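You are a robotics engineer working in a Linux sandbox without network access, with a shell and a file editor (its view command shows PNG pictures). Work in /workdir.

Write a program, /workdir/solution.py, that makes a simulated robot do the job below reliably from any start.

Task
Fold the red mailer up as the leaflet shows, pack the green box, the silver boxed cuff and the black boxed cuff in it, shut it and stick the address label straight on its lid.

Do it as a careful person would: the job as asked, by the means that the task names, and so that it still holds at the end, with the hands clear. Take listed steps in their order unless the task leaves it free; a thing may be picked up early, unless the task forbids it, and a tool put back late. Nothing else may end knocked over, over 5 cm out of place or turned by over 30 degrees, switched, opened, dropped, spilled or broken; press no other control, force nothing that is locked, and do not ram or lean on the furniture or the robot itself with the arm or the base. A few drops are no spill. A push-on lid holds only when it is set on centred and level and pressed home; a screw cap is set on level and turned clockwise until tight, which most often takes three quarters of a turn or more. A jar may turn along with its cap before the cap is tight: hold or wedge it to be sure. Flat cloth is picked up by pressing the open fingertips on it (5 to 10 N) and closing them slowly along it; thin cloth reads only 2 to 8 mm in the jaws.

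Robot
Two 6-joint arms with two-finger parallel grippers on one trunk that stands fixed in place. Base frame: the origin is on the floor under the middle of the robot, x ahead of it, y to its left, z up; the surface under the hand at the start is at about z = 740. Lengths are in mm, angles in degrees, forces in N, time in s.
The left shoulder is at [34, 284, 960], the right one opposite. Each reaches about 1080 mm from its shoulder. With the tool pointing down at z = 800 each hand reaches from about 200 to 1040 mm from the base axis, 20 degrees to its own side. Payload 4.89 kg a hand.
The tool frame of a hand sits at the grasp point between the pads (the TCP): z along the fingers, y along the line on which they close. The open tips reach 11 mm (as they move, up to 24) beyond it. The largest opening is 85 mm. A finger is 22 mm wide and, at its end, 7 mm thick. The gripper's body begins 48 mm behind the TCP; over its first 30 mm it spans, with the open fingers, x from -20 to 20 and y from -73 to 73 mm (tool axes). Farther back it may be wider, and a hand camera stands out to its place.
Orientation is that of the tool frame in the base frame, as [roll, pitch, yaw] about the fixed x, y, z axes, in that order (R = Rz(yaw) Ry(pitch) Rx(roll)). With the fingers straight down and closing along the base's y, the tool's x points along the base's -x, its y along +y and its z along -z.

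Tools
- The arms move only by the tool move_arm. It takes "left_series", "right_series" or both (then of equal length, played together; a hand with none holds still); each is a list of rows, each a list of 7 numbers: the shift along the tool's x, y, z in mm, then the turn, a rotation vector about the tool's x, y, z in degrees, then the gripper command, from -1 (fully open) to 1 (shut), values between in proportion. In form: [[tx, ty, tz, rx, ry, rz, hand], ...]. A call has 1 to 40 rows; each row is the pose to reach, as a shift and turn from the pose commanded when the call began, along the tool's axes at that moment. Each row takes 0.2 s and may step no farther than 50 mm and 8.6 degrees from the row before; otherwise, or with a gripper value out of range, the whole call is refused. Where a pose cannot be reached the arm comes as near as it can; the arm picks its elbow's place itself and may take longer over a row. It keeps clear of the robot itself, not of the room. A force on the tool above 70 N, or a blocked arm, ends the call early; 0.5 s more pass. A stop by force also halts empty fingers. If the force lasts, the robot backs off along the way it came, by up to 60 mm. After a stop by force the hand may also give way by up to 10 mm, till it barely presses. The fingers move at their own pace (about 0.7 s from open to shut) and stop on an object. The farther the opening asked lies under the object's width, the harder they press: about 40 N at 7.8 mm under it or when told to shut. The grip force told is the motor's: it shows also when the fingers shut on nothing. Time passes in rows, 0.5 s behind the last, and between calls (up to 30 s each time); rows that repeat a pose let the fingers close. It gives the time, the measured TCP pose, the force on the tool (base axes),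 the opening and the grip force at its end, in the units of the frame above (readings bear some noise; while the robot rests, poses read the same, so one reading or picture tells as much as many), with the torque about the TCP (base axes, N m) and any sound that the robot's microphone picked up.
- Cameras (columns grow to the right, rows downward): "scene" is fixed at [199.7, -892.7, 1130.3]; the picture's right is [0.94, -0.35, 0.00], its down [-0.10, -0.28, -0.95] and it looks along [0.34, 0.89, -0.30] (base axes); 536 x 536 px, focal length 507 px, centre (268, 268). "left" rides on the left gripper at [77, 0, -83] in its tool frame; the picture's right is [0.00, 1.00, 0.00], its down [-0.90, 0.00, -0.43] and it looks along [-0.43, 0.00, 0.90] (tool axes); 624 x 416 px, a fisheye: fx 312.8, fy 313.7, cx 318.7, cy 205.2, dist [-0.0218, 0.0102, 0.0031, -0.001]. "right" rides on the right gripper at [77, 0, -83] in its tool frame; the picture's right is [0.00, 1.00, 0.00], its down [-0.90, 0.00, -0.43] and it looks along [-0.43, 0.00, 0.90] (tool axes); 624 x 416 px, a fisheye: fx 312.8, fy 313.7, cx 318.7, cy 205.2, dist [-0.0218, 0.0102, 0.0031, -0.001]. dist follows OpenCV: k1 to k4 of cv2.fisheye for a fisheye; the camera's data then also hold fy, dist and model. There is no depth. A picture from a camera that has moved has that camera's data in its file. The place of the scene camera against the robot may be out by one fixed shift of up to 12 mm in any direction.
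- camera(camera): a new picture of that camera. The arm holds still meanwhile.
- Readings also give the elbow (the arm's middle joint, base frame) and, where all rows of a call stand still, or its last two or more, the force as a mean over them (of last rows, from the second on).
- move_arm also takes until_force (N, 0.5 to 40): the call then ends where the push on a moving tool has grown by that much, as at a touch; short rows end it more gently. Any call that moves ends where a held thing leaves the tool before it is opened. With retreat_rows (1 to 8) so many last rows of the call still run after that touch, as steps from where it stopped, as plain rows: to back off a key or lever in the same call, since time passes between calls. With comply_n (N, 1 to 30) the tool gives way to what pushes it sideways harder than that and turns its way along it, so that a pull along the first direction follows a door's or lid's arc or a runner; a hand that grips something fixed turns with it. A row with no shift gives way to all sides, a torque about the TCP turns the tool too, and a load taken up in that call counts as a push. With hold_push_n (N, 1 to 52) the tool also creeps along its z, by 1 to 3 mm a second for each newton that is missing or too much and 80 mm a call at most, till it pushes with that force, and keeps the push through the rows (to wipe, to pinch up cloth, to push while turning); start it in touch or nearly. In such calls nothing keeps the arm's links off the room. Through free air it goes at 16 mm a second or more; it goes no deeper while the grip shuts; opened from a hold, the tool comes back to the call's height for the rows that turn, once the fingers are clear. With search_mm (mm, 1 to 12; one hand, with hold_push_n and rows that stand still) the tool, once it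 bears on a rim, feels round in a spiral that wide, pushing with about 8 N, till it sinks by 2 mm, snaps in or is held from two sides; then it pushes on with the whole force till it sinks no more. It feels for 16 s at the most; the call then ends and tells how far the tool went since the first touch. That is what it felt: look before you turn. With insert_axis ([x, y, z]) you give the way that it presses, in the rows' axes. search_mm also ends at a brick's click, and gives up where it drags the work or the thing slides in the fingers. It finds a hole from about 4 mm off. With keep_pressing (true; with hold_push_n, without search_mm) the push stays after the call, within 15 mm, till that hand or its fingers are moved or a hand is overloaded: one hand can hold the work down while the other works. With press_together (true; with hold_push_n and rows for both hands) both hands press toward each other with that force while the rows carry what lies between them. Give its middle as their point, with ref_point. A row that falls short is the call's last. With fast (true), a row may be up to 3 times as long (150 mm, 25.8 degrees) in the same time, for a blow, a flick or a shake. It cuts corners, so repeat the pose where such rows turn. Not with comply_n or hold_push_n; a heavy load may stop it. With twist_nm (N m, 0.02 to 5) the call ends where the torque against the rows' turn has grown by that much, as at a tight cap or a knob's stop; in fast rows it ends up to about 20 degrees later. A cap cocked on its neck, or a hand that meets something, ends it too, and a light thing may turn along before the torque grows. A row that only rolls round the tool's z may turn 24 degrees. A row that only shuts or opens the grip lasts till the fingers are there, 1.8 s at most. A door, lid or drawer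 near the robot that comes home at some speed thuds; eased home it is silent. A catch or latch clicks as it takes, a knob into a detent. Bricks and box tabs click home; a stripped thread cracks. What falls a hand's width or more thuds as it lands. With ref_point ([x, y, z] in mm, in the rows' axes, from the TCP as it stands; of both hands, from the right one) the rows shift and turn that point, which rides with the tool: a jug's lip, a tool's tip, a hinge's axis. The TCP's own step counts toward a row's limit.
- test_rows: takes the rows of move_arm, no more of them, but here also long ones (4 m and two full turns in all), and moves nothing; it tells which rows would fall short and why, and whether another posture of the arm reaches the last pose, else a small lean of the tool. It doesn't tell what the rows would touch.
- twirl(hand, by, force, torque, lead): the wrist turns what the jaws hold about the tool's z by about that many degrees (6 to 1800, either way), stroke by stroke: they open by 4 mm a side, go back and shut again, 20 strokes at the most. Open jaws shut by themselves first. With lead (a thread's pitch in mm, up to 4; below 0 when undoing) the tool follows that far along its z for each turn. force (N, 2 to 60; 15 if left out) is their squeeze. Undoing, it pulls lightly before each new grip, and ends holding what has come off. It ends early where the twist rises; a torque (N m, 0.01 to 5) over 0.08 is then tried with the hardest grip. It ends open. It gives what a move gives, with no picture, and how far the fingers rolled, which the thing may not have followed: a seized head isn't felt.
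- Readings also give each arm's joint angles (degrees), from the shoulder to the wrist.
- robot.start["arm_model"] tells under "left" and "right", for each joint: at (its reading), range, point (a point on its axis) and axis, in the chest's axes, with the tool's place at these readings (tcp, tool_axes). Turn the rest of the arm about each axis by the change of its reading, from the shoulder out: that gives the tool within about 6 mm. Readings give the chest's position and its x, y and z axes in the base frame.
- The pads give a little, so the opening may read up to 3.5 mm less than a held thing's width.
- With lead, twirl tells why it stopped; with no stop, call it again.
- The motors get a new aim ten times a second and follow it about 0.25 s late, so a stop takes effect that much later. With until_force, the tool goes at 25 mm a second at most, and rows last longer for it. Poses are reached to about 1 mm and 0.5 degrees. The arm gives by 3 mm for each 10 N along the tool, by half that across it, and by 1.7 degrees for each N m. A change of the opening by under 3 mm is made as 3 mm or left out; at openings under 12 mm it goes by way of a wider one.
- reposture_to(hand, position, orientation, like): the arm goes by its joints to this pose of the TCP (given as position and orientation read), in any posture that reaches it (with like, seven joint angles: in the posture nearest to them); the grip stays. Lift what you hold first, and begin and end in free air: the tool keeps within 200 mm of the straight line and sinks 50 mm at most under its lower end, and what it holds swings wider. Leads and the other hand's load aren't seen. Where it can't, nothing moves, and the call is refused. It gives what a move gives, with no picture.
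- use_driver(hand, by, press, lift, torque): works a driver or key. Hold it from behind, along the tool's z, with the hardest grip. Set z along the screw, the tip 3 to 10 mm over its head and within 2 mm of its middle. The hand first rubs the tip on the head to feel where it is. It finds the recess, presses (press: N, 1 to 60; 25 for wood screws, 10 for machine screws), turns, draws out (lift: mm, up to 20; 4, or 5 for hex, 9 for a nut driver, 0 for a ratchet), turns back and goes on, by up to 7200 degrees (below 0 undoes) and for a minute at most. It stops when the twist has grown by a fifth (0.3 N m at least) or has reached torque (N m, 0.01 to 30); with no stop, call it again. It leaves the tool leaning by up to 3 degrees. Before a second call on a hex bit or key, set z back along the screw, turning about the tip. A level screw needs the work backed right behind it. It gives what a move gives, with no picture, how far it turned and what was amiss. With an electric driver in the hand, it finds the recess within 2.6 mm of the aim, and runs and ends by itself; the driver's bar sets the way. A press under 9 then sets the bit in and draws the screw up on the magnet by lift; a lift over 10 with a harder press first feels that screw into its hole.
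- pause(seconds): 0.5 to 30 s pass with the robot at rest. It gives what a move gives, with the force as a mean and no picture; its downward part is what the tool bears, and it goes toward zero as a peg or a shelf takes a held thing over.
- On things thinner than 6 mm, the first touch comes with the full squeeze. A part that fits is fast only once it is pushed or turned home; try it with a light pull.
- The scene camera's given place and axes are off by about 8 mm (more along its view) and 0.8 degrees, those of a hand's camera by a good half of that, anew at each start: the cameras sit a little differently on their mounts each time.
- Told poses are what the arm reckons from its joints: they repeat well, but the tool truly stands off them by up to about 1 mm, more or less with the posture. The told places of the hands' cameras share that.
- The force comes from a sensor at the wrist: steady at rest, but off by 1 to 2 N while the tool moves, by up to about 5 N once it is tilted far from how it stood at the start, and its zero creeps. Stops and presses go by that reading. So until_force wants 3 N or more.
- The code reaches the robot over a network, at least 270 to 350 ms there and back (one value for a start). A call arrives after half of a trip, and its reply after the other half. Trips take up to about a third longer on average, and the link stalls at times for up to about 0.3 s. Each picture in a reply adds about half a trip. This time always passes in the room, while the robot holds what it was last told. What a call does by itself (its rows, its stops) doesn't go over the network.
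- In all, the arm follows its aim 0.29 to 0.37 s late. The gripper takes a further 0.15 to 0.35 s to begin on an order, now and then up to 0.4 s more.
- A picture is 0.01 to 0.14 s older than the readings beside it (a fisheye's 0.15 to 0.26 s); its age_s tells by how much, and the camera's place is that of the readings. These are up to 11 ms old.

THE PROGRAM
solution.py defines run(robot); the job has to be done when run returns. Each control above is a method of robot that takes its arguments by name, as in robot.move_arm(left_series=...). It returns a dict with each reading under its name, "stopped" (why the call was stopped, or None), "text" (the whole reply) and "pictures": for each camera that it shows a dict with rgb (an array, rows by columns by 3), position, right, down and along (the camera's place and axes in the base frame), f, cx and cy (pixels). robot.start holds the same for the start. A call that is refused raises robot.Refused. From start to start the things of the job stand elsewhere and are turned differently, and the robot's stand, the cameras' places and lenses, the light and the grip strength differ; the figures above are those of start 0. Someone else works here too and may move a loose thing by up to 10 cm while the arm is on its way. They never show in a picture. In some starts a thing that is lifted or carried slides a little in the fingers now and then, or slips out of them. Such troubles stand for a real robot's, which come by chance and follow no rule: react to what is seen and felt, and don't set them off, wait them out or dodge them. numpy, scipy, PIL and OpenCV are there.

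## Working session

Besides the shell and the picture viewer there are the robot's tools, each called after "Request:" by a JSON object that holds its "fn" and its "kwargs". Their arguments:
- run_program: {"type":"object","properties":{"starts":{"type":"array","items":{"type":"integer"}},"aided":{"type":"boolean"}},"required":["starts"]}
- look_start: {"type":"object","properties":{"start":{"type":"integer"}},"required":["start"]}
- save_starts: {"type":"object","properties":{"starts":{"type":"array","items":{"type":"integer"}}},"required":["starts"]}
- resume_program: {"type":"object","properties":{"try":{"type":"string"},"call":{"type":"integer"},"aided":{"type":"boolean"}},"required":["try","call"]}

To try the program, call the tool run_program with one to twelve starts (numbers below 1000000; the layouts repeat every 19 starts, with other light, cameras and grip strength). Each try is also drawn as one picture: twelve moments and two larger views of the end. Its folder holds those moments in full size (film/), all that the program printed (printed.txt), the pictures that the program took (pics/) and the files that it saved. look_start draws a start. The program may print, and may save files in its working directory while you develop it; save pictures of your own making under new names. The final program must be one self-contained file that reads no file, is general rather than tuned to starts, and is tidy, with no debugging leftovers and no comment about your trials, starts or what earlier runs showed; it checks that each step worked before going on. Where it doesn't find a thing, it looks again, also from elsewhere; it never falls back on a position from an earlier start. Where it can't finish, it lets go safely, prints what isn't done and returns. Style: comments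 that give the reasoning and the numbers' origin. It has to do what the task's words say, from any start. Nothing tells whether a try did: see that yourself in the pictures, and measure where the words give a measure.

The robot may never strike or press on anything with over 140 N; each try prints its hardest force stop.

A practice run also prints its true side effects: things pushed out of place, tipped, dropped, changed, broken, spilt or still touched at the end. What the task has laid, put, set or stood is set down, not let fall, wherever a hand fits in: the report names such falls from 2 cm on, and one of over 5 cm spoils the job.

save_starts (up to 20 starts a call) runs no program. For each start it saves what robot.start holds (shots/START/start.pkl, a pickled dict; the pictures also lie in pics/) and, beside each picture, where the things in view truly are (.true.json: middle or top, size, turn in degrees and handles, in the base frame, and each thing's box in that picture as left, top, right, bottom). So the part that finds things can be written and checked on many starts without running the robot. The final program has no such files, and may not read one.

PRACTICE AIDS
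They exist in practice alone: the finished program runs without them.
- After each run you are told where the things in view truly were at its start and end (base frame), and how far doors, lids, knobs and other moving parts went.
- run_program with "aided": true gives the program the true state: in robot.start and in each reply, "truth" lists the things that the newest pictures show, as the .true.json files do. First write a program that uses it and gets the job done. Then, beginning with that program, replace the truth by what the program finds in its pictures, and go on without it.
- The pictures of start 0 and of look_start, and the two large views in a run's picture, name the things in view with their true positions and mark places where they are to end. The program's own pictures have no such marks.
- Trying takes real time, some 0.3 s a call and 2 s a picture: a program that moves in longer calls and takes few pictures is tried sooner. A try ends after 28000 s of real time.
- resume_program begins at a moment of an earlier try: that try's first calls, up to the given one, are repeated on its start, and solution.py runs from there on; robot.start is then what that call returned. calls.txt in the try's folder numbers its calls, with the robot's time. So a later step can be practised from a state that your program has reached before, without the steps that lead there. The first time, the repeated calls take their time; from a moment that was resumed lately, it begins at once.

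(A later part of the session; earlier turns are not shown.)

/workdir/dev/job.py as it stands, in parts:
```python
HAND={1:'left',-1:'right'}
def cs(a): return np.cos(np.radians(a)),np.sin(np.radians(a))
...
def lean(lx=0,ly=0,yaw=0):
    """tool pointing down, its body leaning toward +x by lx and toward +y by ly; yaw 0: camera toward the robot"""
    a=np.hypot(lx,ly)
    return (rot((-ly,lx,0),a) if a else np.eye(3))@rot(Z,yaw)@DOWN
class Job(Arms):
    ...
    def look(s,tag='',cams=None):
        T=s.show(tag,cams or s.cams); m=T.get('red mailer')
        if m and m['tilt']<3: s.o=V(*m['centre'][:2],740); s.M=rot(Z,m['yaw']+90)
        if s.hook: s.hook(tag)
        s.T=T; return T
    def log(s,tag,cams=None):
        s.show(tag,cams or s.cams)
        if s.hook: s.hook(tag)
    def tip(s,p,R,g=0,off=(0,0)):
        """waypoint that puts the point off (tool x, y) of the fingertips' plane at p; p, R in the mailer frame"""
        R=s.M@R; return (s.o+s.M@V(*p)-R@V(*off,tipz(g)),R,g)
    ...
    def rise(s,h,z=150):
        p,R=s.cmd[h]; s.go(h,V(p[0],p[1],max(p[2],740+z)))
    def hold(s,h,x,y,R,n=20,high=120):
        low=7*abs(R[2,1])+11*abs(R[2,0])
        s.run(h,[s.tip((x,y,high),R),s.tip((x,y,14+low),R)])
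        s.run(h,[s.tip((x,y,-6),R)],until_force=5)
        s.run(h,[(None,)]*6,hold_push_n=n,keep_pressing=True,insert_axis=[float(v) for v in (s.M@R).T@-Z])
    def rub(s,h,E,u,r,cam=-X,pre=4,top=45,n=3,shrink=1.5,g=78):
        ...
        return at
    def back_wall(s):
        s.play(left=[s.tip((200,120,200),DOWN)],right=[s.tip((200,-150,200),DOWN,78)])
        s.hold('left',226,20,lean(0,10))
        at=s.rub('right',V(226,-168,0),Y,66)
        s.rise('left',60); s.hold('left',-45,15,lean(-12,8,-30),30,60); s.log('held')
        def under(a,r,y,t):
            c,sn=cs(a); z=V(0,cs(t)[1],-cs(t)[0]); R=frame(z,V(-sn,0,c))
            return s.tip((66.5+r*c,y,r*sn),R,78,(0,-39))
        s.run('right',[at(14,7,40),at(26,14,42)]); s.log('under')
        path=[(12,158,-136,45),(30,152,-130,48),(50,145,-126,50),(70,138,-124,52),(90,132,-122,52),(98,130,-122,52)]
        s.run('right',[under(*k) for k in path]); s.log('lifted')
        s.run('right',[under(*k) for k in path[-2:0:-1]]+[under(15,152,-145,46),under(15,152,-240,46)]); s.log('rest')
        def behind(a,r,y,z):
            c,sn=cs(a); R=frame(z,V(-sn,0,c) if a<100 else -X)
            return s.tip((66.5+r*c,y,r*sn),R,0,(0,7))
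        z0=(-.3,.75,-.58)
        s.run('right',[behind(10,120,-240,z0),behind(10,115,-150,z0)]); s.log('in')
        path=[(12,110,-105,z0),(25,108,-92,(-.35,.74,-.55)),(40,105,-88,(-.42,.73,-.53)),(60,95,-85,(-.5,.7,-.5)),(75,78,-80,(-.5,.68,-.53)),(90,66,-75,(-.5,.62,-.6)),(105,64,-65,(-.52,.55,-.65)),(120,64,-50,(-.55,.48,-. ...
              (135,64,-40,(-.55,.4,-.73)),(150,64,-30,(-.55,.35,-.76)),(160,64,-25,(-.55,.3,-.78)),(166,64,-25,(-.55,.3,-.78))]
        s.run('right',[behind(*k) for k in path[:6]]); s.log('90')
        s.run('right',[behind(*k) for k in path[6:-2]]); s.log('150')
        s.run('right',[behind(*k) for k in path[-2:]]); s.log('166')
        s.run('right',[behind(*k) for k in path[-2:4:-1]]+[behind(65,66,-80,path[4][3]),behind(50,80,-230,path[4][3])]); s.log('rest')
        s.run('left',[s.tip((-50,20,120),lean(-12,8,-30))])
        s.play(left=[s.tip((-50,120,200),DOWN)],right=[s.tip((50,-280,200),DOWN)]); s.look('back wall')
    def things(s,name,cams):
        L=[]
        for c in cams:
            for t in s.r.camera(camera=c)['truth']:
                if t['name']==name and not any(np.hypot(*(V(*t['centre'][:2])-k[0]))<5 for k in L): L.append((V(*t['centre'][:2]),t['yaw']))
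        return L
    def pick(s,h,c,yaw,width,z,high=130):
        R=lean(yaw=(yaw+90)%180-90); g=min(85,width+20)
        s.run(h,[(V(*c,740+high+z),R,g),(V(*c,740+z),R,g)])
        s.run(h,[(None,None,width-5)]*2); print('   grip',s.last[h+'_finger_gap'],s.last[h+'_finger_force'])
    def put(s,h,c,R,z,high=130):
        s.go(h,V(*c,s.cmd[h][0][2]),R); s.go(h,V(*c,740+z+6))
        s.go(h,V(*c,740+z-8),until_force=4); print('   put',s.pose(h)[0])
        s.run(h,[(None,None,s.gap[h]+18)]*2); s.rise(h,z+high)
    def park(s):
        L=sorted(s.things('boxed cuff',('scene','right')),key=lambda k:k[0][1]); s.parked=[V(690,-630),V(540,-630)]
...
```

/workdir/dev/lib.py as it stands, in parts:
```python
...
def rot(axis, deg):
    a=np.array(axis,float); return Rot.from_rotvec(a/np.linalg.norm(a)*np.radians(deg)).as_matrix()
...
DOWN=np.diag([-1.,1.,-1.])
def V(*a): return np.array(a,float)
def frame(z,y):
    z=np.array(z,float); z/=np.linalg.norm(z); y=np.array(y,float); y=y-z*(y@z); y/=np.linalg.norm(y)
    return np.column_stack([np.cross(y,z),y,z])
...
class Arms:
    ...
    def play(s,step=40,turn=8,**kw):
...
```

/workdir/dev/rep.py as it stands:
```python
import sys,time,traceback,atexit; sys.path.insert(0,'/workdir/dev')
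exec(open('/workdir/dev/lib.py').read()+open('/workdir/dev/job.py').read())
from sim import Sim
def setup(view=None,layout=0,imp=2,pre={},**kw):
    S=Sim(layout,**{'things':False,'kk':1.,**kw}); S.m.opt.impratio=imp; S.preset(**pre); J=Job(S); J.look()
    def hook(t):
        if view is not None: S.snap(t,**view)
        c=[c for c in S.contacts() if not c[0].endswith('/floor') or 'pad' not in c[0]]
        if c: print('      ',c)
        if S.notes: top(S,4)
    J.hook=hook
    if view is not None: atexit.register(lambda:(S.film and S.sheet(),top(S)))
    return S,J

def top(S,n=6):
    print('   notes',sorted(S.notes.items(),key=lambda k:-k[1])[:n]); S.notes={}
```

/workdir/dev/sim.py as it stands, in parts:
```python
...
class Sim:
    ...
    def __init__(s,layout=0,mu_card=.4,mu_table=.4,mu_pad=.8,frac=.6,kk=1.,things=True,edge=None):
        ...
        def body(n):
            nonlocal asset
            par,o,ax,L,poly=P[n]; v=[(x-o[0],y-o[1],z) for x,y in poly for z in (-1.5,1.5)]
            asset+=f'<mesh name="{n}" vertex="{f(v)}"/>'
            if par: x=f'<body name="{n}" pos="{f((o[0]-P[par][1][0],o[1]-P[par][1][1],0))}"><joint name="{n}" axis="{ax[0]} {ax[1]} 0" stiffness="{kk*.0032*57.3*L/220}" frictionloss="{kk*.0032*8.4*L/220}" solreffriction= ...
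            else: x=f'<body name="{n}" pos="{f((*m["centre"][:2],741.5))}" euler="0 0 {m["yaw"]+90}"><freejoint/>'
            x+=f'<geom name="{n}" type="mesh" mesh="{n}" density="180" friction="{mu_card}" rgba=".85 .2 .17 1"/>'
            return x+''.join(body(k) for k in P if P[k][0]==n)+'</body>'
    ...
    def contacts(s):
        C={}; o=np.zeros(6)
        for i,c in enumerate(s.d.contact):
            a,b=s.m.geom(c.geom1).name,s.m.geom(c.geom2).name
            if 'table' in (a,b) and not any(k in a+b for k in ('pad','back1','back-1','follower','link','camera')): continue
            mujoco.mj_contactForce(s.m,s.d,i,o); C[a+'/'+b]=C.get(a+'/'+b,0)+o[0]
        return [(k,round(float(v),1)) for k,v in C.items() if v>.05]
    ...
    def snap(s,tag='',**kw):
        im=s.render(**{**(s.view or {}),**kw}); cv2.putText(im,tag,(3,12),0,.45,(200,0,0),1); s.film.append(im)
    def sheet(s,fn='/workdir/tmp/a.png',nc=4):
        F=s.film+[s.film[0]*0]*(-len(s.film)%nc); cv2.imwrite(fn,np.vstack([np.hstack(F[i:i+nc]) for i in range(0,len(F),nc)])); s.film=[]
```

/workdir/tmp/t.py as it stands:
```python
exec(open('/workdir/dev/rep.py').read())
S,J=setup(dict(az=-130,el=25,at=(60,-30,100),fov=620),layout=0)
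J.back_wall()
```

```bash
cd /workdir && cat > tmp/e.py <<'E'
def run(robot,J=None):
    J=J or Job(robot); s=J; J.look('start',('scene','right'))
    def under(a,r,y,t):
        c,sn=cs(a); z=V(0,cs(t)[1],-cs(t)[0]); R=frame(z,V(-sn,0,c))
        return s.tip((66.5+r*c,y,r*sn),R,78,(0,-39))
    s.gap['right']=78
    path=[(12,158,-136,45),(21,155,-133,46),(30,152,-130,48),(35,150,-129,48.5),(40,148,-128,49),(43,147,-127.4,49.3),(46,146,-126.8,49.6),(50,145,-126,50)]
    for k in path:
        try: s.run('right',[under(*k)])
        except RuntimeError as e: print(e); break
        finally: t=s.last['text']; s.log(str(k[0]),('left','scene'))
    print(t[:200],'...',t[-400:])
E
cat dev/lib.py dev/job.py tmp/e.py > solution.py
```

```text
(no output)
```

Request:
{"fn": "resume_program", "kwargs": {"try": "031_start8", "call": 41, "aided": true}}

```text
start 8: the program ran to its end; ended at 88 s after 26 calls; force stops 0; side effects: po mailer is still touched; picture: runs/034_start8/film.png
truly, at the start (base frame, mm): red mailer middle [398.0, 69.0, 741.0], turned -110.0 degrees; green box middle [373.0, 382.0, 751.0], turned 106.0 degrees; red mailer inside top [401.0, 67.0, 743.0], turned -110.0 degrees; boxed cuff middle [654.0, -167.0, 774.0], turned -14.0 degrees; boxed cuff middle [561.0, -337.0, 774.0], turned 150.0 degrees; address label middle [583.0, 359.0, 815.0], turned -103.0 degrees; label feeder middle [616.0, 352.0, 777.0], turned -103.0 degrees; red mailer left inner wall middle [478.0, 293.0, 741.0], turned to 0.0 degrees (shut 90.0, open 0.0); red mailer right lid wing middle [551.0, -127.0, 741.0], turned to 0.0 degrees (shut 90.0, open 0.0); red mailer left wall top middle [464.0, 253.0, 741.0], turned to 0.0 degrees (shut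 90.0, open 0.0); red mailer left back ear middle [544.0, 165.0, 741.0], turned to 0.0 degrees (shut 90.0, open 0.0); red mailer left outer wall middle [449.0, 213.0, 741.0], turned to -0.0 degrees (shut 90.0, open 0.0); red mailer tuck flap middle [690.0, -37.0, 741.0], turned to -0.0 degrees (shut 90.0, open 0.0); red mailer lid middle [596.0, -3.0, 741.0], turned to -0.0 degrees (shut 90.0, open 0.0); red mailer right back ear middle [448.0, -99.0, 741.0], turned to 0.0 degrees (shut 90.0, open 0.0); red mailer left lid wing middle [640.0, 121.0, 741.0], turned to 0.0 degrees (shut 90.0, open 0.0)
truly, at the end (base frame, mm): red mailer middle [398.0, 69.0, 741.0], turned -110.0 degrees; green box middle [373.0, 382.0, 751.0], turned 106.0 degrees; red mailer inside top [402.0, 68.0, 743.0], turned -110.0 degrees; boxed cuff middle [542.0, -631.0, 774.0], turned 0.0 degrees; boxed cuff middle [690.0, -631.0, 774.0], turned 180.0 degrees; address label middle [583.0, 359.0, 815.0], turned -103.0 degrees; red mailer front wall middle [298.0, 105.0, 742.0], turned to 1.1 degrees (shut 90.0, open 0.0); red mailer left front ear middle [347.0, 236.0, 742.0], turned to 0.0 degrees (shut 90.0, open 0.0); red mailer right back ear middle [450.0, -98.0, 742.0], turned to -0.0 degrees (shut 90.0, open 0.0); red mailer left outer wall middle [449.0, 213.0, 742.0], turned to 0.0 degrees (shut 90.0, open 0.0); red mailer right lid wing middle [554.0, -122.0, 757.0], turned to 31.5 degrees (shut 90.0, open 0.0); red mailer back wall middle [498.0, 34.0, 742.0], turned to 0.0 degrees (shut 90.0, open 0.0); red mailer right front ear middle [252.0, -28.0, 742.0], turned to 0.0 degrees (shut 90.0, open 0.0); red mailer right outer wall middle [347.0, -75.0, 742.0], turned to 0.0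 degrees (shut 90.0, open 0.0); red mailer left wall top middle [464.0, 254.0, 742.0], turned to -0.0 degrees (shut 90.0, open 0.0); red mailer left back ear middle [544.0, 166.0, 742.0], turned to -0.0 degrees (shut 90.0, open 0.0)
truly, parts that move: red mailer left inner wall turns from 90 (shut) to 0 (open) degrees: 0 at the start, 0 to 0 on the way, 0 at the end; red mailer right lid wing turns from 90 (shut) to 0 (open) degrees: 0 at the start, 0 to 58.1 on the way, 31.5 at the end; red mailer left wall top turns from 90 (shut) to 0 (open) degrees: 0 at the start, 0 to 0 on the way, -0 at the end; red mailer left back ear turns from 90 (shut) to 0 (open) degrees: 0 at the start, 0 to 0 on the way, -0 at the end; red mailer left outer wall turns from 90 (shut) to 0 (open) degrees: -0 at the start, -0 to 0.1 on the way, 0 at the end; red mailer tuck flap turns from 90 (shut) to 0 (open) degrees: -0 at the start, -0 to -0 on the way, 0 at the end; red mailer lid turns from 90 (shut) to 0 (open) degrees: -0 at the start, -0 to 9.3 on the way, -0 at the end; red mailer right back ear turns from 90 (shut) to 0 (open) degrees: 0 at the start, 0 to 0 on the way, -0 at the end
start | ([398.0, 69.0, 741.0], -110.0, 0) rlw=30 | F [-4.5  1.2 28.3] [-0.5 -1.2 -1.2]
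12 | ([398.0, 69.0, 742.0], -110.0, 0) bw=3 l=2 rlw=39 | F [-4.1  1.8 28.3] [ 0.  -1.8 -1.7]
21 | ([398.0, 69.0, 742.0], -110.0, 0) bw=9 l=6 rlw=43 | F [-4.2  1.9 28.9] [ 0.3 -2.2 -2.5]
30 | ([398.0, 69.0, 742.0], -110.0, 0) bw=14 l=9 rlw=51 | F [-3.7  1.7 27.9] [ 1.5 -2.5 -2.2]
35 | ([398.0, 69.0, 743.0], -110.0, 1) bw=15 fw=1 l=9 rlw=58 | F [-4.2  2.1 29.7] [ 1.1 -2.3 -2.5]
40 | ([398.0, 69.0, 741.0], -110.0, 0) fw=1 rlw=32 | F [ 1.6 -2.5 15.9] [-0.1 -0.5 -1.2]
43 | ([398.0, 69.0, 741.0], -110.0, 0) fw=1 rlw=32 | F [-5.   1.9 31.5] [-0.3 -0.2 -1.2]
46 | ([398.0, 69.0, 741.0], -110.0, 0) fw=1 rlw=32 | F [-4.8  1.8 31.3] [-0.2 -0.5 -1.5]
50 | ([398.0, 69.0, 741.0], -110.0, 0) fw=1 rlw=32 | F [-5.1  1.7 31.9] [ 0.1 -0.5 -1.2]
time_s: 86.4
left_position: [357.6, 103.0, 768.2]
left_orientation: [-179.0, 14.2, 130.3]
left_force: [-5.1, 1.7, 31.9]
left_still pressing with: 30
left_ft_torque: [0.3, 0.19, 0.0]
left_finger_gap: 0 ... 0.1, -155.3]
right_force: [0.1, -0.5, -1.2]
right_ft_torque: [0.18, -0.04, 0.06]
right_finger_gap: 77.7
right_finger_force: 0.1
right_joint angles: [3.4, 19.9, 0.0, 141.4, 186.7, 45.3, -23.1]
right_elbow: [204.0, -404.0, 1359.8]
right joints allow a turn about the tool's z of: [190.0, -150.0]
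chest position: [-0.5, -0.1, 960.0]
chest axes: [[1.0, 0.0, 0.0006], [0.0, 1.0, 0.0], [-0.0006, 0.0, 1.0]]
```

```bash
cd /workdir && python3 - <<'E'
s=open('dev/job.py').read()
a=s.index("        s.rise('left',60); s.hold('left',-45"); b=s.index("    def things(")
s=s[:a]+'''        s.rise('left',60); s.hold('left',-8,30,lean(-15,10,-30),25,60); s.log('held')
        def wing(a,b,w,g=0,psi=35,out=0):
            rb,n=V(cs(b)[0],0,cs(b)[1]),V(-cs(b)[1],0,cs(b)[0]); c,sn=cs(w); d=-Y*c+n*sn
            z=-(d*cs(psi)[0]+rb*cs(psi)[1]); p=V(66.5+79*cs(a)[0],-102,1.5+79*cs(a)[1])+82*rb+39*d-z*out
            return s.o+s.M@p,s.M@frame(z,Y*sn+n*c),g
        s.run('right',[at(14,7,40),at(24,10,30)]); s.log('under')
        s.run('right',[wing(0,0,75,78,15,-4),wing(0,0,78,50,35),wing(0,0,80,4),wing(0,0,80),(None,)]); s.log('pinch'); print(s.last['right_finger_gap'])
        for k in ((15,15,76),(30,30,68),(60,58,42),(90,78,12),(115,88,0)):
            s.run('right',[wing(*k)]); s.log(str(k))
        s.run('left',[s.tip((-20,40,60),lean(-15,10,-30)),s.tip((-60,200,200),DOWN)]); s.log('free')
        for k in ((135,100,-10),(150,110,-20),(160,115,-20),(168,115,-20),(130,100,-10),(92,68,0)):
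            s.run('right',[wing(*k)]); s.log(str(k))
        s.run('right',[wing(92,68,0,50),(None,),wing(92,68,0,50,out=70)]); s.look('back wall')
'''+s[b:]
open('dev/job.py','w').write(s)
s=open('dev/sim.py').read()
s=s.replace('density="180"','density="300"'); open('dev/sim.py','w').write(s)
s=open('dev/rep.py').read()
s=s.replace("'kk':1.","'kk':1.8"); open('dev/rep.py','w').write(s)
E
time python3 tmp/t.py | tail -n +5
```

```text
held | ([530.8, -28.4, 741.7], -88.9, 0) rlw=15 | F [ 0.4 -0.3 25. ] [ 0. -0. -0.]
under | ([530.9, -28.2, 741.7], -88.8, 0) rlw=29 | F [-0.   0.4 25. ] [ 0.4 -2.4 -0. ]
       [('right pad-1/right lid wing', 2.1)]
pinch | ([532.1, -29.0, 741.6], -89.0, 0) rlw=79 | F [ 2.3 -2.4 24.9] [-3.4  2.5  3.9]
       [('right pad1/right lid wing', 43.3), ('right pad-1/right lid wing', 44.3)]
   notes [('touch right follower-1/right lid wing', 3.0)]
2.52596002443105
(15, 15, 76) | ([532.1, -29.1, 741.6], -89.1, 0) bw=13 l=2 rlw=76 | F [ 1.3 -0.8 25.1] [-2.8 -0.3 -2.2]
       [('right pad1/right lid wing', 41.3), ('right pad-1/right lid wing', 42.5)]
(30, 30, 68) | ([532.1, -29.0, 741.6], -89.1, 0) bw=28 l=3 rlw=68 | F [ 0.5  0.1 24.9] [-1.6 -0.5 -3.7]
       [('right pad1/right lid wing', 39.4), ('right pad-1/right lid wing', 40.5)]
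(60, 58, 42) | ([531.5, -28.2, 741.7], -89.3, 0) bw=58 rlw=42 | F [-0.   1.3 25. ] [-0.1 -0.6 -5.1]
       [('right pad1/right lid wing', 38.9), ('right pad-1/right lid wing', 41.0)]
(90, 78, 12) | ([530.1, -28.2, 741.7], -89.8, 0) bw=86 l=-8 rlw=12 tf=2 | F [-2.8  0.1 25. ] [ 3.8 -2.7 -4.6]
       [('right pad1/right lid wing', 41.2), ('right pad-1/right lid wing', 45.4)]
(115, 88, 0) | ([528.3, -28.5, 741.6], -90.8, 0) bw=109 l=-20 rlw=-1 tf=2 | F [-3.9 -0.  25. ] [ 4.  -2.   4.1]
       [('right pad1/right lid wing', 17.9), ('right pad-1/right lid wing', 28.1)]
free | ([509.6, -28.1, 741.7], -90.5, 0) bw=96 l=-8 rlw=-1 tf=4 | F [-0.  0.  0.] [ 2.3 -0.2  6.7]
       [('right pad1/right lid wing', 45.2), ('right pad-1/right lid wing', 47.2)]
(135, 100, -10) | ([506.3, -29.0, 743.7], -89.5, 1) bw=115 fw=1 low=-1 l=-15 rfe=1 rlw=-10 row=1 tf=2 | F [-0.  0.  0.] [-2.8 -2.2 19.7]
       [('right pad1/right lid wing', 40.6), ('right pad-1/right lid wing', 40.2)]
(150, 110, -20) | ([505.1, -30.0, 742.8], -86.5, 1) bw=133 fw=1 low=-1 l=-23 rbe=-1 rfe=1 rlw=-18 row=1 tf=1 | F [-0.  0.  0.] [-3.2 -1.4 12.6]
       [('right pad1/right lid wing', 40.1), ('right pad-1/right lid wing', 40.8)]
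(160, 115, -20) | ([505.0, -30.3, 741.9], -85.4, 0) bw=143 fw=2 lbe=-1 l=-29 rbe=-1 rfe=1 rlw=-17 row=1 tf=1 | F [-0. -0.  0.] [-4.1 -1.7 13.3]
       [('floor/left back ear', 12.3), ('floor/right back ear', 12.3), ('right pad1/right lid wing', 40.2), ('right pad-1/right lid wing', 41.0), ('left back ear/left outer wall', 8.0), ('right back ear/right outer wall', 8.1)]
(168, 115, -20) | ([504.6, -30.2, 742.0], -84.7, 0) bw=149 fw=2 lbe=-11 l=-34 rbe=-11 rfe=1 rlw=-16 row=1 tf=2 | F [ 0. -0. -0.] [-3.2 -1.3 19.5]
       [('floor/left back ear', 73.9), ('floor/right back ear', 73.9), ('right pad1/right lid wing', 19.5), ('right pad-1/right lid wing', 33.5), ('left back ear/left outer wall', 7.9), ('right back ear/right outer wall', 8.0)]
(130, 100, -10) | ([469.6, -38.7, 743.0], -81.6, 1) bw=93 fw=1 lbe=-7 l=6 rbe=-6 rfe=1 rlw=-3 | F [-0.  0. -0.] [ 0.4 -0.1 -0.4]
       [('right pad1/right lid wing', 39.8), ('right pad-1/right lid wing', 40.1)]
(92, 68, 0) | ([504.2, -48.4, 752.7], -80.6, 6) bw=71 fw=2 lbe=-5 low=-1 l=-9 rbe=-4 rfe=1 rlw=7 row=-2 | F [-0.  0. -0.] [-0.1  0.1 -1.1]
       [('right pad1/right lid wing', 39.9), ('right pad-1/right lid wing', 40.2)]
back wall | ([499.8, -49.3, 741.6], -82.1, 0) bw=74 fw=2 lbe=-5 lfe=1 low=1 l=-8 rbe=-4 rfe=1 rlw=12 | F [-0.  0. -0.] [ 0.  -0.1  0. ]
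   notes []
real	0m15.324s
user	0m15.088s
sys	0m0.122s
```

View /workdir/tmp/a.png

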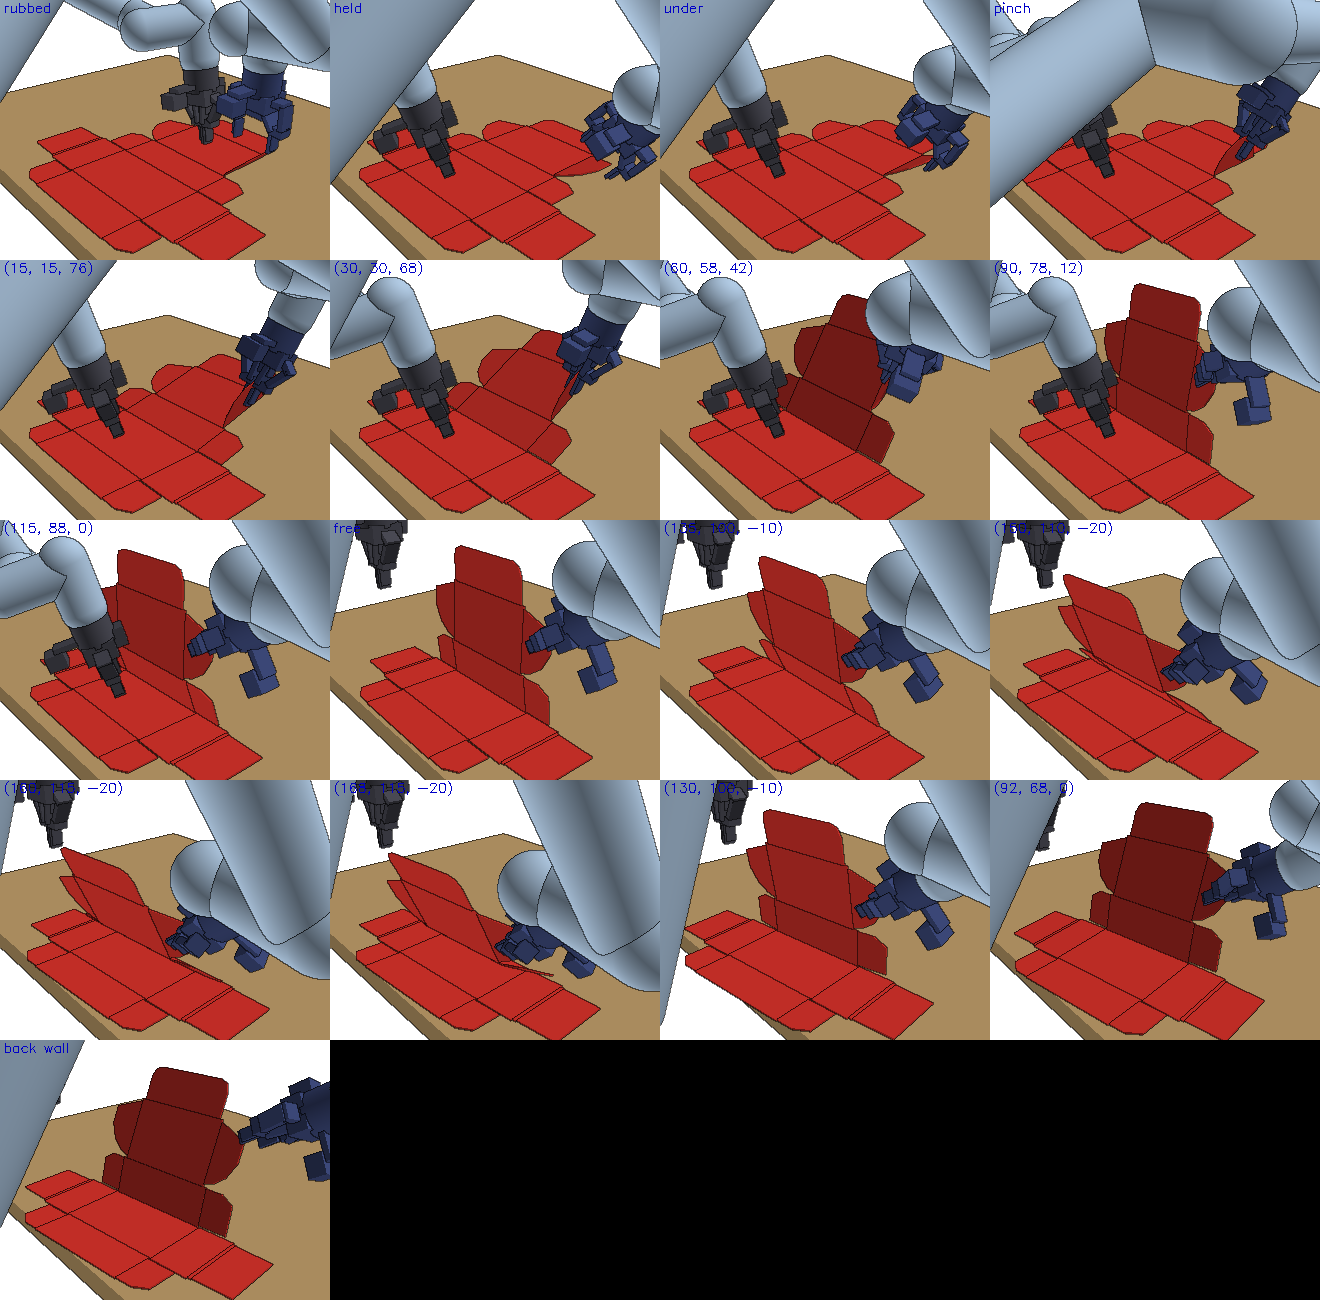

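```bash
cd /workdir && python3 - <<'E'
s=open('dev/job.py').read()
s=s.replace("s.hold('left',-8,30,lean(-15,10,-30),25,60)","s.hold('left',-44,20,lean(-20,10,-30),30,60)")
s=s.replace("""        s.run('left',[s.tip((-20,40,60),lean(-15,10,-30)),s.tip((-60,200,200),DOWN)]); s.log('free')
        for k in ((135,100,-10),(150,110,-20),(160,115,-20),(168,115,-20),(130,100,-10),(92,68,0)):
            s.run('right',[wing(*k)]); s.log(str(k))
""","""        for k in ((135,96,-8),(150,100,-15),(160,100,-15),(168,100,-15),(174,100,-15)):
            s.run('right',[wing(*k)]); s.log(str(k))
        s.run('right',[wing(*k) for k in ((160,100,-15),(145,98,-12),(130,92,-8),(110,80,0),(92,65,0))]); s.log('back')
""")
s=s.replace("s.run('right',[wing(92,68,0,50),(None,),wing(92,68,0,50,out=70)])","s.run('right',[wing(92,65,0,50),(None,),wing(92,65,0,50,out=70)])")
s=s.replace("""        at=s.rub('right',V(226,-168,0),Y,66)
        s.rise('left',60);""","""        s.rub('right',V(226,-168,0),Y,66); s.back2()
    def back2(s):
        at=lambda d,z,t,g=78:s.tip(V(226,-168+d,z),rot(np.cross(Z,Y),-t)@DOWN,g,(0,-g/2))
        s.rise('left',60);""")
open('dev/job.py','w').write(s)
E
time python3 tmp/t.py | tail -n +16 | cut -c1-200
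cat > tmp/e.py <<'E'
def run(robot,J=None):
    J=J or Job(robot); J.look('start',('scene','right')); J.gap['right']=78; J.cams=('scene','right')
    J.back2()
E
cat dev/lib.py dev/job.py tmp/e.py > solution.py; sed -n '28,36p' runs/031_start0/calls.txt
```

```text
(60, 58, 42) | ([531.3, -28.4, 742.9], -89.3, 1) bw=56 fw=1 l=1 rlw=42 | F [-1.2  1.2 30. ] [ 1.6 -1.  -1.7]
       [('right pad1/right lid wing', 13.9), ('right pad-1/right lid wing', 26.5)]
(90, 78, 12) | ([530.8, -28.1, 742.5], -89.3, 1) bw=87 fw=1 l=-9 rlw=12 tf=2 | F [-1.5  0.3 30.1] [ 3.9 -0.4 -1. ]
       [('right pad1/right lid wing', 14.7), ('right pad-1/right lid wing', 23.9)]
(115, 88, 0) | ([529.8, -28.5, 741.6], -89.8, 0) bw=111 fw=1 l=-22 tf=3 | F [-3.   0.4 30. ] [ 5.8 -2.2 -0. ]
       [('right pad1/right lid wing', 27.8), ('right pad-1/right lid wing', 32.2)]
(135, 96, -8) | ([529.0, -29.0, 741.5], -90.3, 0) bw=130 fw=1 l=-33 rlw=-9 tf=3 | F [-2.6 -0.  30. ] [ 2.  -0.7  7.2]
       [('right pad1/right lid wing', 42.8), ('right pad-1/right lid wing', 42.8)]
(150, 100, -15) | ([528.9, -29.3, 741.5], -90.4, 0) bw=144 fw=1 lbe=-2 l=-43 rbe=-2 rlw=-16 tf=3 | F [-0.9 -0.4 30. ] [ 0.5  0.7 10.5]
       [('floor/left back ear', 13.6), ('floor/right back ear', 13.6), ('right pad1/right lid wing', 30.7), ('right pad-1/right lid wing', 34.3), ('left back ear/left outer wall', 8.1), ('right back e
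(160, 100, -15) | ([528.8, -29.5, 741.6], -90.5, 0) bw=151 fw=1 lbe=-16 l=-50 rbe=-16 rlw=-16 tf=2 | F [-0.5 -0.7 30. ] [ 2.7  1.8 19.2]
       [('floor/left back ear', 99.7), ('floor/right back ear', 99.6), ('right pad1/right lid wing', 51.0), ('right pad-1/right lid wing', 55.2), ('left back ear/left outer wall', 3.5), ('right back e
(168, 100, -15) | ([528.8, -29.7, 741.6], -90.5, 0) bw=158 fw=1 lbe=-58 l=-57 rbe=-58 rlw=-16 tf=2 | F [-0.3 -0.6 30. ] [ 1.2  0.5 15.6]
       [('floor/left back ear', 75.1), ('floor/right back ear', 75.1), ('right pad1/right lid wing', 42.9), ('right pad-1/right lid wing', 44.0)]
(174, 100, -15) | ([528.8, -29.8, 741.6], -90.5, 0) bw=162 fw=1 lbe=-72 l=-62 rbe=-72 rlw=-16 tf=2 | F [-1.  -0.6 30. ] [ 1.1  0.4 16.1]
       [('floor/left back ear', 73.4), ('floor/right back ear', 73.4), ('right pad1/right lid wing', 47.4), ('right pad-1/right lid wing', 47.3)]
back | ([529.2, -28.2, 746.5], -89.9, 4) bw=82 fw=4 lbe=-34 l=-21 rbe=-34 rlw=-1 tf=2 | F [ 0.5  1.  30. ] [-0.5  1.2 -4.4]
       [('right pad1/right lid wing', 39.4), ('right pad-1/right lid wing', 40.0)]
back wall | ([529.5, -28.3, 741.6], -89.9, 0) bw=82 fw=4 lbe=-34 l=-20 rbe=-34 rlw=11 tf=2 | F [ 0.1  0.1 30. ] [ 0.  -0.1  0. ]
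   notes []
28 53.7 s move_arm
29 54.9 s move_arm
30 56.0 s move_arm
31 57.2 s move_arm
32 58.8 s move_arm
33 59.1 s camera
34 62.5 s move_arm
35 63.7 s move_arm
36 66.5 s move_arm
real	0m15.494s
user	0m15.322s
sys	0m0.072s
```

Request:
{"fn": "resume_program", "kwargs": {"try": "031_start0", "call": 34, "aided": true}}

```text
start 0: the program ran to its end; ended at 111 s after 50 calls; force stops 0; side effects: po mailer is still touched; picture: runs/035_start0/film.png
truly, at the start (base frame, mm): red mailer middle [531.0, -30.0, 741.0], turned -89.0 degrees; green box middle [397.0, 284.0, 751.0], turned -23.0 degrees; red mailer inside top [535.0, -30.0, 743.0], turned -89.0 degrees; boxed cuff middle [547.0, -377.0, 774.0], turned 65.0 degrees; boxed cuff middle [730.0, -280.0, 774.0], turned -57.0 degrees; address label middle [614.0, 282.0, 815.0], turned -61.0 degrees; red mailer right inner wall middle [537.0, -268.0, 741.0], turned to 0.0 degrees (shut 90.0, open 0.0); label feeder middle [643.0, 298.0, 777.0], turned -61.0 degrees; red mailer right wall top middle [536.0, -226.0, 741.0], turned to 0.0 degrees (shut 90.0, open 0.0); red mailer left back ear middle [632.0, 113.0, 741.0], turned to 0.0 degrees (shut 90.0, open 0.0); red mailer right outer wall middle [535.0, -183.0, 741.0], turned to -0.0 degrees (shut 90.0, open 0.0); red mailer left lid wing middle [738.0, 107.0, 741.0], turned to 0.0 degrees (shut 90.0, open 0.0); red mailer left wall top middle [526.0, 166.0, 741.0], turned to 0.0 degrees (shut 90.0, open 0.0); red mailer left inner wall middle [525.0, 208.0, 741.0], turned to 0.0 degrees (shut 90.0, open 0.0); red mailer right front ear middle [430.0, -173.0, 741.0], turned to -0.0 degrees (shut 90.0, open 0.0); red mailer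 left outer wall middle [527.0, 123.0, 741.0], turned to -0.0 degrees (shut 90.0, open 0.0)
truly, at the end (base frame, mm): red mailer middle [532.0, -29.0, 741.0], turned -88.0 degrees; green box middle [397.0, 284.0, 751.0], turned -23.0 degrees; red mailer inside top [536.0, -29.0, 743.0], turned -88.0 degrees; boxed cuff middle [691.0, -631.0, 774.0], turned 0.0 degrees; boxed cuff middle [541.0, -631.0, 774.0], turned 0.0 degrees; address label middle [614.0, 282.0, 815.0], turned -61.0 degrees; red mailer front wall middle [427.0, -33.0, 742.0], turned to 1.2 degrees (shut 90.0, open 0.0); red mailer right lid wing middle [637.0, -157.0, 878.0], turned to 1.5 degrees (shut 90.0, open 0.0); red mailer back wall middle [600.0, -27.0, 781.0], turned to 88.2 degrees (shut 90.0, open 0.0); red mailer left front ear middle [422.0, 107.0, 742.0], turned to 0.0 degrees (shut 90.0, open 0.0); red mailer left outer wall middle [526.0, 124.0, 742.0], turned to 0.2 degrees (shut 90.0, open 0.0); red mailer right back ear middle [626.0, -158.0, 779.0], turned to -42.7 degrees (shut 90.0, open 0.0); red mailer right front ear middle [433.0, -174.0, 742.0], turned to 0.0 degrees (shut 90.0, open 0.0); red mailer left back ear middle [615.0, 106.0, 779.0], turned to -42.7 degrees (shut 90.0, open 0.0); red mailer left wall top middle [525.0, 166.0, 742.0], turned to -0.0 degrees (shut 90.0, open 0.0); red mailer right outer wall middle [538.0, -182.0, 742.0], turned to 0.0 degrees (shut 90.0, open 0.0)
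truly, parts that move: red mailer right inner wall turns from 90 (shut) to 0 (open) degrees: 0 at the start, 0 to 0 on the way, 0 at the end; red mailer right wall top turns from 90 (shut) to 0 (open) degrees: 0 at the start, 0 to 0 on the way, -0 at the end; red mailer left back ear turns from 90 (shut) to 0 (open) degrees: 0 at the start, -78.8 to 0 on the way, -42.7 at the end; red mailer right outer wall turns from 90 (shut) to 0 (open) degrees: -0 at the start, -0 to 0.2 on the way, 0 at the end; red mailer left lid wing turns from 90 (shut) to 0 (open) degrees: 0 at the start, 0 to 0 on the way, 0 at the end; red mailer left wall top turns from 90 (shut) to 0 (open) degrees: 0 at the start, 0 to 0 on the way, -0 at the end; red mailer left inner wall turns from 90 (shut) to 0 (open) degrees: 0 at the start, 0 to 0 on the way, 0 at the end; red mailer right front ear turns from 90 (shut) to 0 (open) degrees: -0 at the start, -0 to -0 on the way, 0 at the end
start | ([531.0, -30.0, 742.0], -88.0, 0) rlw=18 | F [-5.5  2.7 19.4] [1.7 0.5 2.7]
held | ([531.0, -30.0, 741.0], -88.0, 0) rlw=18 | F [-4.7  3.4 28.4] [2.5 0.5 2.2]
under | ([531.0, -30.0, 741.0], -88.0, 0) rlw=34 | F [-4.8  3.2 30.1] [ 1.7 -1.5  1.3]
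pinch | ([532.0, -30.0, 741.0], -88.0, 0) rlw=80 | F [-5.   4.2 30.3] [0.6 0.7 3.9]
2.9
(15, 15, 76) | ([532.0, -30.0, 742.0], -88.0, 1) bw=12 fw=1 l=3 rlw=76 tf=-1 | F [-5.1  4.2 30.8] [ 5.6  1.  -0.4]
(30, 30, 68) | ([532.0, -30.0, 743.0], -88.0, 1) bw=26 fw=1 l=4 rlw=68 tf=-1 | F [-5.8  2.2 31. ] [ 6.8 -1.4  0.4]
(60, 58, 42) | ([532.0, -30.0, 742.0], -88.0, 0) bw=58 fw=1 l=2 rlw=42 tf=-1 | F [-5.5  2.  29.9] [ 5.2 -1.7  0. ]
(90, 78, 12) | ([532.0, -30.0, 742.0], -88.0, 0) bw=87 fw=1 l=-7 rlw=13 tf=-1 | F [-5.7  1.9 30.3] [7.5 1.2 2.5]
(115, 88, 0) | ([532.0, -30.0, 741.0], -88.0, 0) bw=111 fw=1 l=-21 rlw=1 tf=-1 | F [-5.1  2.1 30.1] [ 7.9 -0.4  6.2]
(135, 96, -8) | ([532.0, -30.0, 741.0], -88.0, 0) bw=133 fw=1 l=-35 rlw=-8 | F [-5.   1.6 29.6] [ 5.2 -0.1  8.4]
(150, 100, -15) | ([532.0, -30.0, 741.0], -88.0, 0) bw=146 fw=1 l=-44 rbe=-24 rlw=-14 | F [-4.4  1.3 29.2] [ 4.7  0.1 17.6]
(160, 100, -15) | ([532.0, -30.0, 741.0], -88.0, 0) bw=157 fw=1 lbe=-63 l=-55 rbe=-63 rlw=-14 | F [-4.5  1.6 29.4] [ 2.9 -0.1 23.1]
(168, 100, -15) | ([532.0, -30.0, 741.0], -88.0, 0) bw=162 fw=1 lbe=-79 l=-60 rbe=-79 rlw=-14 | F [-3.9  1.3 29.1] [ 1.5 -0.9 27.1]
(174, 100, -15) | ([532.0, -30.0, 741.0], -88.0, 0) bw=163 fw=1 lbe=-79 l=-61 rbe=-79 rlw=-14 | F [-3.9  1.1 28.8] [ 0.2  0.7 39.7]
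back | ([532.0, -29.0, 743.0], -88.0, 1) bw=90 fw=2 lbe=-43 l=-27 rbe=-43 tf=-1 | F [-2.3  3.  30. ] [ 1.   4.2 -0.5]
back wall | ([532.0, -29.0, 741.0], -88.0, 0) bw=88 fw=1 lbe=-43 rbe=-43 rlw=2 | F [-2.   3.2 29.3] [2.4 1.6 3.4]
```

```bash
cd /workdir && python3 - <<'E'
s=open('dev/job.py').read()
a=s.index("    def back_wall(s):"); b=s.index("    def things(")
s=s[:a]+'''    def back_wall(s):
        s.play(left=[s.tip((200,120,200),DOWN)],right=[s.tip((200,-150,200),DOWN,78)])
        s.hold('left',226,20,lean(0,10))
        at=s.rub('right',V(226,-168,0),Y,66)
        s.rise('left',60); s.hold('left',-44,20,lean(-20,10,-30),30,60)
        def wing(a,b,w,g=0,psi=35,out=0):
            rb,n=V(cs(b)[0],0,cs(b)[1]),V(-cs(b)[1],0,cs(b)[0]); c,sn=cs(w); d=-Y*c+n*sn
            z=-(d*cs(psi)[0]+rb*cs(psi)[1]); p=V(66.5+79*cs(a)[0],-102,1.5+79*cs(a)[1])+82*rb+39*d-z*out
            return s.o+s.M@p,s.M@frame(z,Y*sn+n*c),g
        s.run('right',[at(14,7,40),at(24,10,30),wing(0,0,75,78,15,-4),wing(0,0,78,50,35),wing(0,0,80,4),wing(0,0,80),(None,)])
        s.run('right',[wing(*k) for k in ((15,15,76),(30,30,68),(45,44,56),(60,58,42),(75,68,27),(90,78,12),(103,83,5),(115,88,0),(135,96,-8),(150,100,-15),(160,100,-15),(170,100,-15),(170,100,-15))]); s.log('over')
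        s.run('right',[wing(*k) for k in ((160,100,-15),(145,98,-12),(130,92,-8),(110,80,0),(92,65,0))])
        s.run('left',[s.tip((-50,25,60),lean(-20,10,-30)),s.tip((-30,120,200),DOWN)]); s.log('free')
        s.o=V(s.o[0],YC,740); s.run('right',[wing(92,65,0)],step=25)
        s.o=V(max(XC,s.o[0]+10),YC,740); s.M=np.eye(3); s.run('right',[wing(92,65,0)],step=25,turn=4)
        s.run('right',[wing(92,65,0,50),(None,),wing(92,65,0,50,out=70)]); s.look('back wall')
    def front_wall(s):
        s.play(left=[s.tip((0,120,200),DOWN)],right=[s.tip((-20,-230,190),DOWN,78),s.tip((-106,-80,150),lean(yaw=90),78)])
        s.hold('left',40,20,lean(-10,28,-20),30)
        at=s.rub('right',V(-145.5,-45,0),X,79,cam=-Y,top=42)
        P=lambda a,r,t,g=78:at(79-r*cs(a)[0],r*cs(a)[1],t,g)
        s.run('right',[at(14,7,40),at(24,16,40)]+[P(a,58,40) for a in (30,45,60,75,90,100)]); s.log('100')
        s.run('right',[P(a,60,40) for a in (85,70,55,42)]+[P(30,100,40),P(30,100,40,0),(None,)]); s.log('rest')
        def push(a,r=64):
            c,sn=cs(a); R=lean(-np.interp(a,[120,170],[42,20]),-np.interp(a,[90,150],[0,12]),90)
            return s.tip((-66.5-r*c-1.5*sn,-45,1.5+r*sn-1.5*c),R,0,(0,-7))
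        s.run('right',[push(a) for a in (38,50,65,80,95,110,125,140,150,160,170,170)]); s.log('over')
        s.run('right',[push(a) for a in (155,140,125,110,95,80)]+[push(70,110)]); s.look('front wall')
    def ear(s,sd,e,top=170,z=22,r=45):
        """sd side, e=-1 front +1 back"""
        h=HAND[sd]; inn=V(-e,0,0); H=V(e*66.5,sd*110,1.5)
        def at(a,zz=z,rr=r):
            c,sn=cs(a); d=V(0,sd,0)*c+inn*sn; nrm=V(0,sd,0)*sn-inn*c
            R=rot(Y,-e*np.interp(a,[60,150],[0,18]))@rot(X,-sd*np.interp(a,[60,150],[42,20]))@DOWN
            p=H+d*rr+nrm*(1.5+11*abs(nrm[0])+5*abs(nrm[1])); p[2]=zz
            return s.tip(p,R)
        s.run(h,[at(-10,130,150),at(-50,40,110),at(-70)]+[at(a) for a in np.arange(-60,top+1,10)],step=30); s.log('ear max')
        s.run(h,[at(145),at(120),at(120,130)]); s.log('ear rest')
    def ears(s,sd):
        s.play(**{HAND[sd]:[s.tip((-20,sd*230,170),DOWN)],HAND[-sd]:[(s.cmd[HAND[-sd]][0]*V(1,1,0)+Z*900,),s.tip((0,-sd*60,150),lean(0,-sd*12))]})
        s.hold(HAND[-sd],0,-sd*45,lean(0,-sd*12),30)
        s.ear(sd,1); s.ear(sd,-1)
'''+s[b:]
s=s.replace("HAND={1:'left',-1:'right'}","HAND={1:'left',-1:'right'}; XC,YC=500,-170")
open('dev/job.py','w').write(s)
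E
cat >> dev/rep.py <<'E'
def save(S,J,n):
    pickle.dump((S,{k:v for k,v in J.__dict__.items() if k not in('hook','r')}),open(f'/workdir/tmp/{n}.pkl','wb'))
def load(n,view=None):
    S,D=pickle.load(open(f'/workdir/tmp/{n}.pkl','rb')); S.film=[]; S.notes={}; J=Job(S); J.__dict__.update(D)
    def hook(t):
        if view is not None: S.snap(t,**view)
        c=[c for c in S.contacts() if not c[0].endswith('/floor') or 'pad' not in c[0]]
        if c: print('      ',c[:4])
        if S.notes: top(S,4)
    J.hook=hook
    if view is not None: atexit.register(lambda:(S.film and S.sheet(),top(S)))
    return S,J
E
cat > tmp/t.py <<'E'
exec(open('/workdir/dev/rep.py').read())
S,J=setup(dict(az=-130,el=25,at=(0,-30,100),fov=620),layout=6)
J.back_wall(); save(S,J,'bw'); J.front_wall(); save(S,J,'fw'); J.ears(-1)
E
time python3 tmp/t.py | cut -c1-220
```

```text
 | ([340.0, 24.0, 741.5], -101.0, 0)  | F [0. 0. 0.] [0. 0. 0.]
   rub z0 0.7 d 2 [ 226.  -167.2    0.8] [-1.1 -6.8 -0.1]
rubbed | ([340.3, 25.5, 741.6], -100.9, 0) rlw=44 | F [ 0.4  2.3 20.1] [-1.  -6.2  3.9]
       [('left pad1/lid', 20.2), ('right pad-1/right lid wing', 5.8)]
over | ([339.1, 24.8, 741.6], -102.0, 0) bw=162 fw=1 lbe=-74 l=-62 rbe=-74 rlw=-16 tf=2 | F [-0.6 -0.4 29.9] [ 0.3  0.2 15. ]
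       [('floor/left back ear', 69.2), ('floor/right back ear', 69.1), ('right pad1/right lid wing', 21.8), ('right pad-1/right lid wing', 37.8)]
free | ([329.4, 22.4, 744.1], -98.9, 2) bw=84 fw=2 lbe=-35 l=-21 rbe=-33 rlw=2 tf=-1 | F [0.  0.  0.1] [ 0.1  0.  -0.9]
       [('right pad1/right lid wing', 53.9), ('right pad-1/right lid wing', 54.9)]
back wall | ([467.7, -196.9, 741.7], -76.8, 0) bw=83 fw=1 lbe=-34 l=-19 rbe=-32 rlw=13 tf=-1 | F [ 0. -0. -0.] [ 0.  -0.1  0. ]
   rub z0 0.7 d 3 [-143.5  -45.1    0.9] [-5.3 -1.5  0.4]
rubbed | ([469.5, -197.2, 741.5], -76.3, 0) bw=81 fw=45 lbe=-32 low=1 l=-22 rbe=-32 rlw=13 row=1 tf=-1 | F [ 0.6  0.1 30. ] [-2.2 -0.6 -0.6]
       [('right pad1/front wall', 2.3)]
100 | ([477.5, -195.6, 741.7], -72.4, 0) bw=81 fw=83 lbe=-32 low=1 l=-23 rbe=-32 rlw=13 tf=-1 | F [19.8  6.1 29.9] [-18.8 -10.5  -2. ]
       [('left camera/front wall', 12.3), ('right pad1/front wall', 21.1)]
   notes [('right unreachable', 87.7), ('touch left camera/front wall', 12.3)]
rest | ([477.5, -195.7, 741.6], -72.2, 0) bw=80 fw=38 lbe=-31 low=1 l=-23 rbe=-32 rlw=13 tf=-1 | F [ 0.2 -0.1 30.1] [-0. -0. -0.]
   notes [('right unreachable', 207.0), ('near right arm0/right front ear', 27.6), ('near right arm5/table', 26.9), ('near right arm5/trunk', 25.6)]
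over | ([499.2, -170.9, 741.6], -47.6, 0) bw=83 fw=93 lbe=-31 l=-22 rbe=-31 rlw=14 tf=-1 | F [16.7 15.9 30.4] [-18.2 -18.8  13.6]
       [('left camera/front wall', 11.7), ('right back-1/front wall', 12.3), ('right follower-1/front wall', 14.4), ('left camera/left front ear', 2.2)]
   notes [('right unreachable', 214.4), ('near right arm0/front wall', 52.4), ('near right arm0/right front ear', 50.5), ('near right arm1/right front ear', 45.9)]
front wall | ([499.5, -170.5, 741.5], -47.1, 0) bw=82 fw=46 lbe=-31 l=-22 rbe=-31 rlw=14 tf=-1 | F [ 0.1  0.  30. ] [-0. -0.  0.]
   notes [('right unreachable', 96.1), ('touch left camera/front wall', 7.1), ('touch right follower-1/front wall', 5.9)]
ear max | ([498.8, -170.2, 741.6], -47.1, 0) bw=80 fw=45 lbe=-31 l=-22 rbe=163 rlw=20 row=1 tf=-1 | F [-0.1  0.8 29.9] [-1.2 -2.8  1. ]
       [('right pad1/right back ear', 3.3)]
   notes [('right unreachable', 70.8), ('touch right knuckle-1/right back ear', 18.8), ('touch right follower-1/right back ear', 8.7), ('touch right follower1/right back ear', 1.6)]
ear rest | ([498.9, -170.1, 741.6], -47.0, 0) bw=80 fw=45 lbe=-31 l=-22 rbe=87 rlw=20 row=1 tf=-1 | F [-0.   0.1 30. ] [ 0.  -0.   0.1]
ear max | ([499.3, -168.7, 741.6], -46.5, 0) bw=81 fw=40 lbe=-31 l=-22 rbe=87 rfe=34 rlw=20 tf=-1 | F [ 0.  -0.  30.1] [-0. -0. -0.]
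   notes [('touch right follower1/right front ear', 28.9)]
ear rest | ([499.3, -168.6, 741.6], -46.5, 0) bw=81 fw=40 lbe=-31 l=-22 rbe=87 rfe=34 rlw=20 tf=-1 | F [ 0.  -0.1 30. ] [ 0.  -0.   0.1]
   notes []
real	0m25.734s
user	0m25.613s
sys	0m0.124s
```

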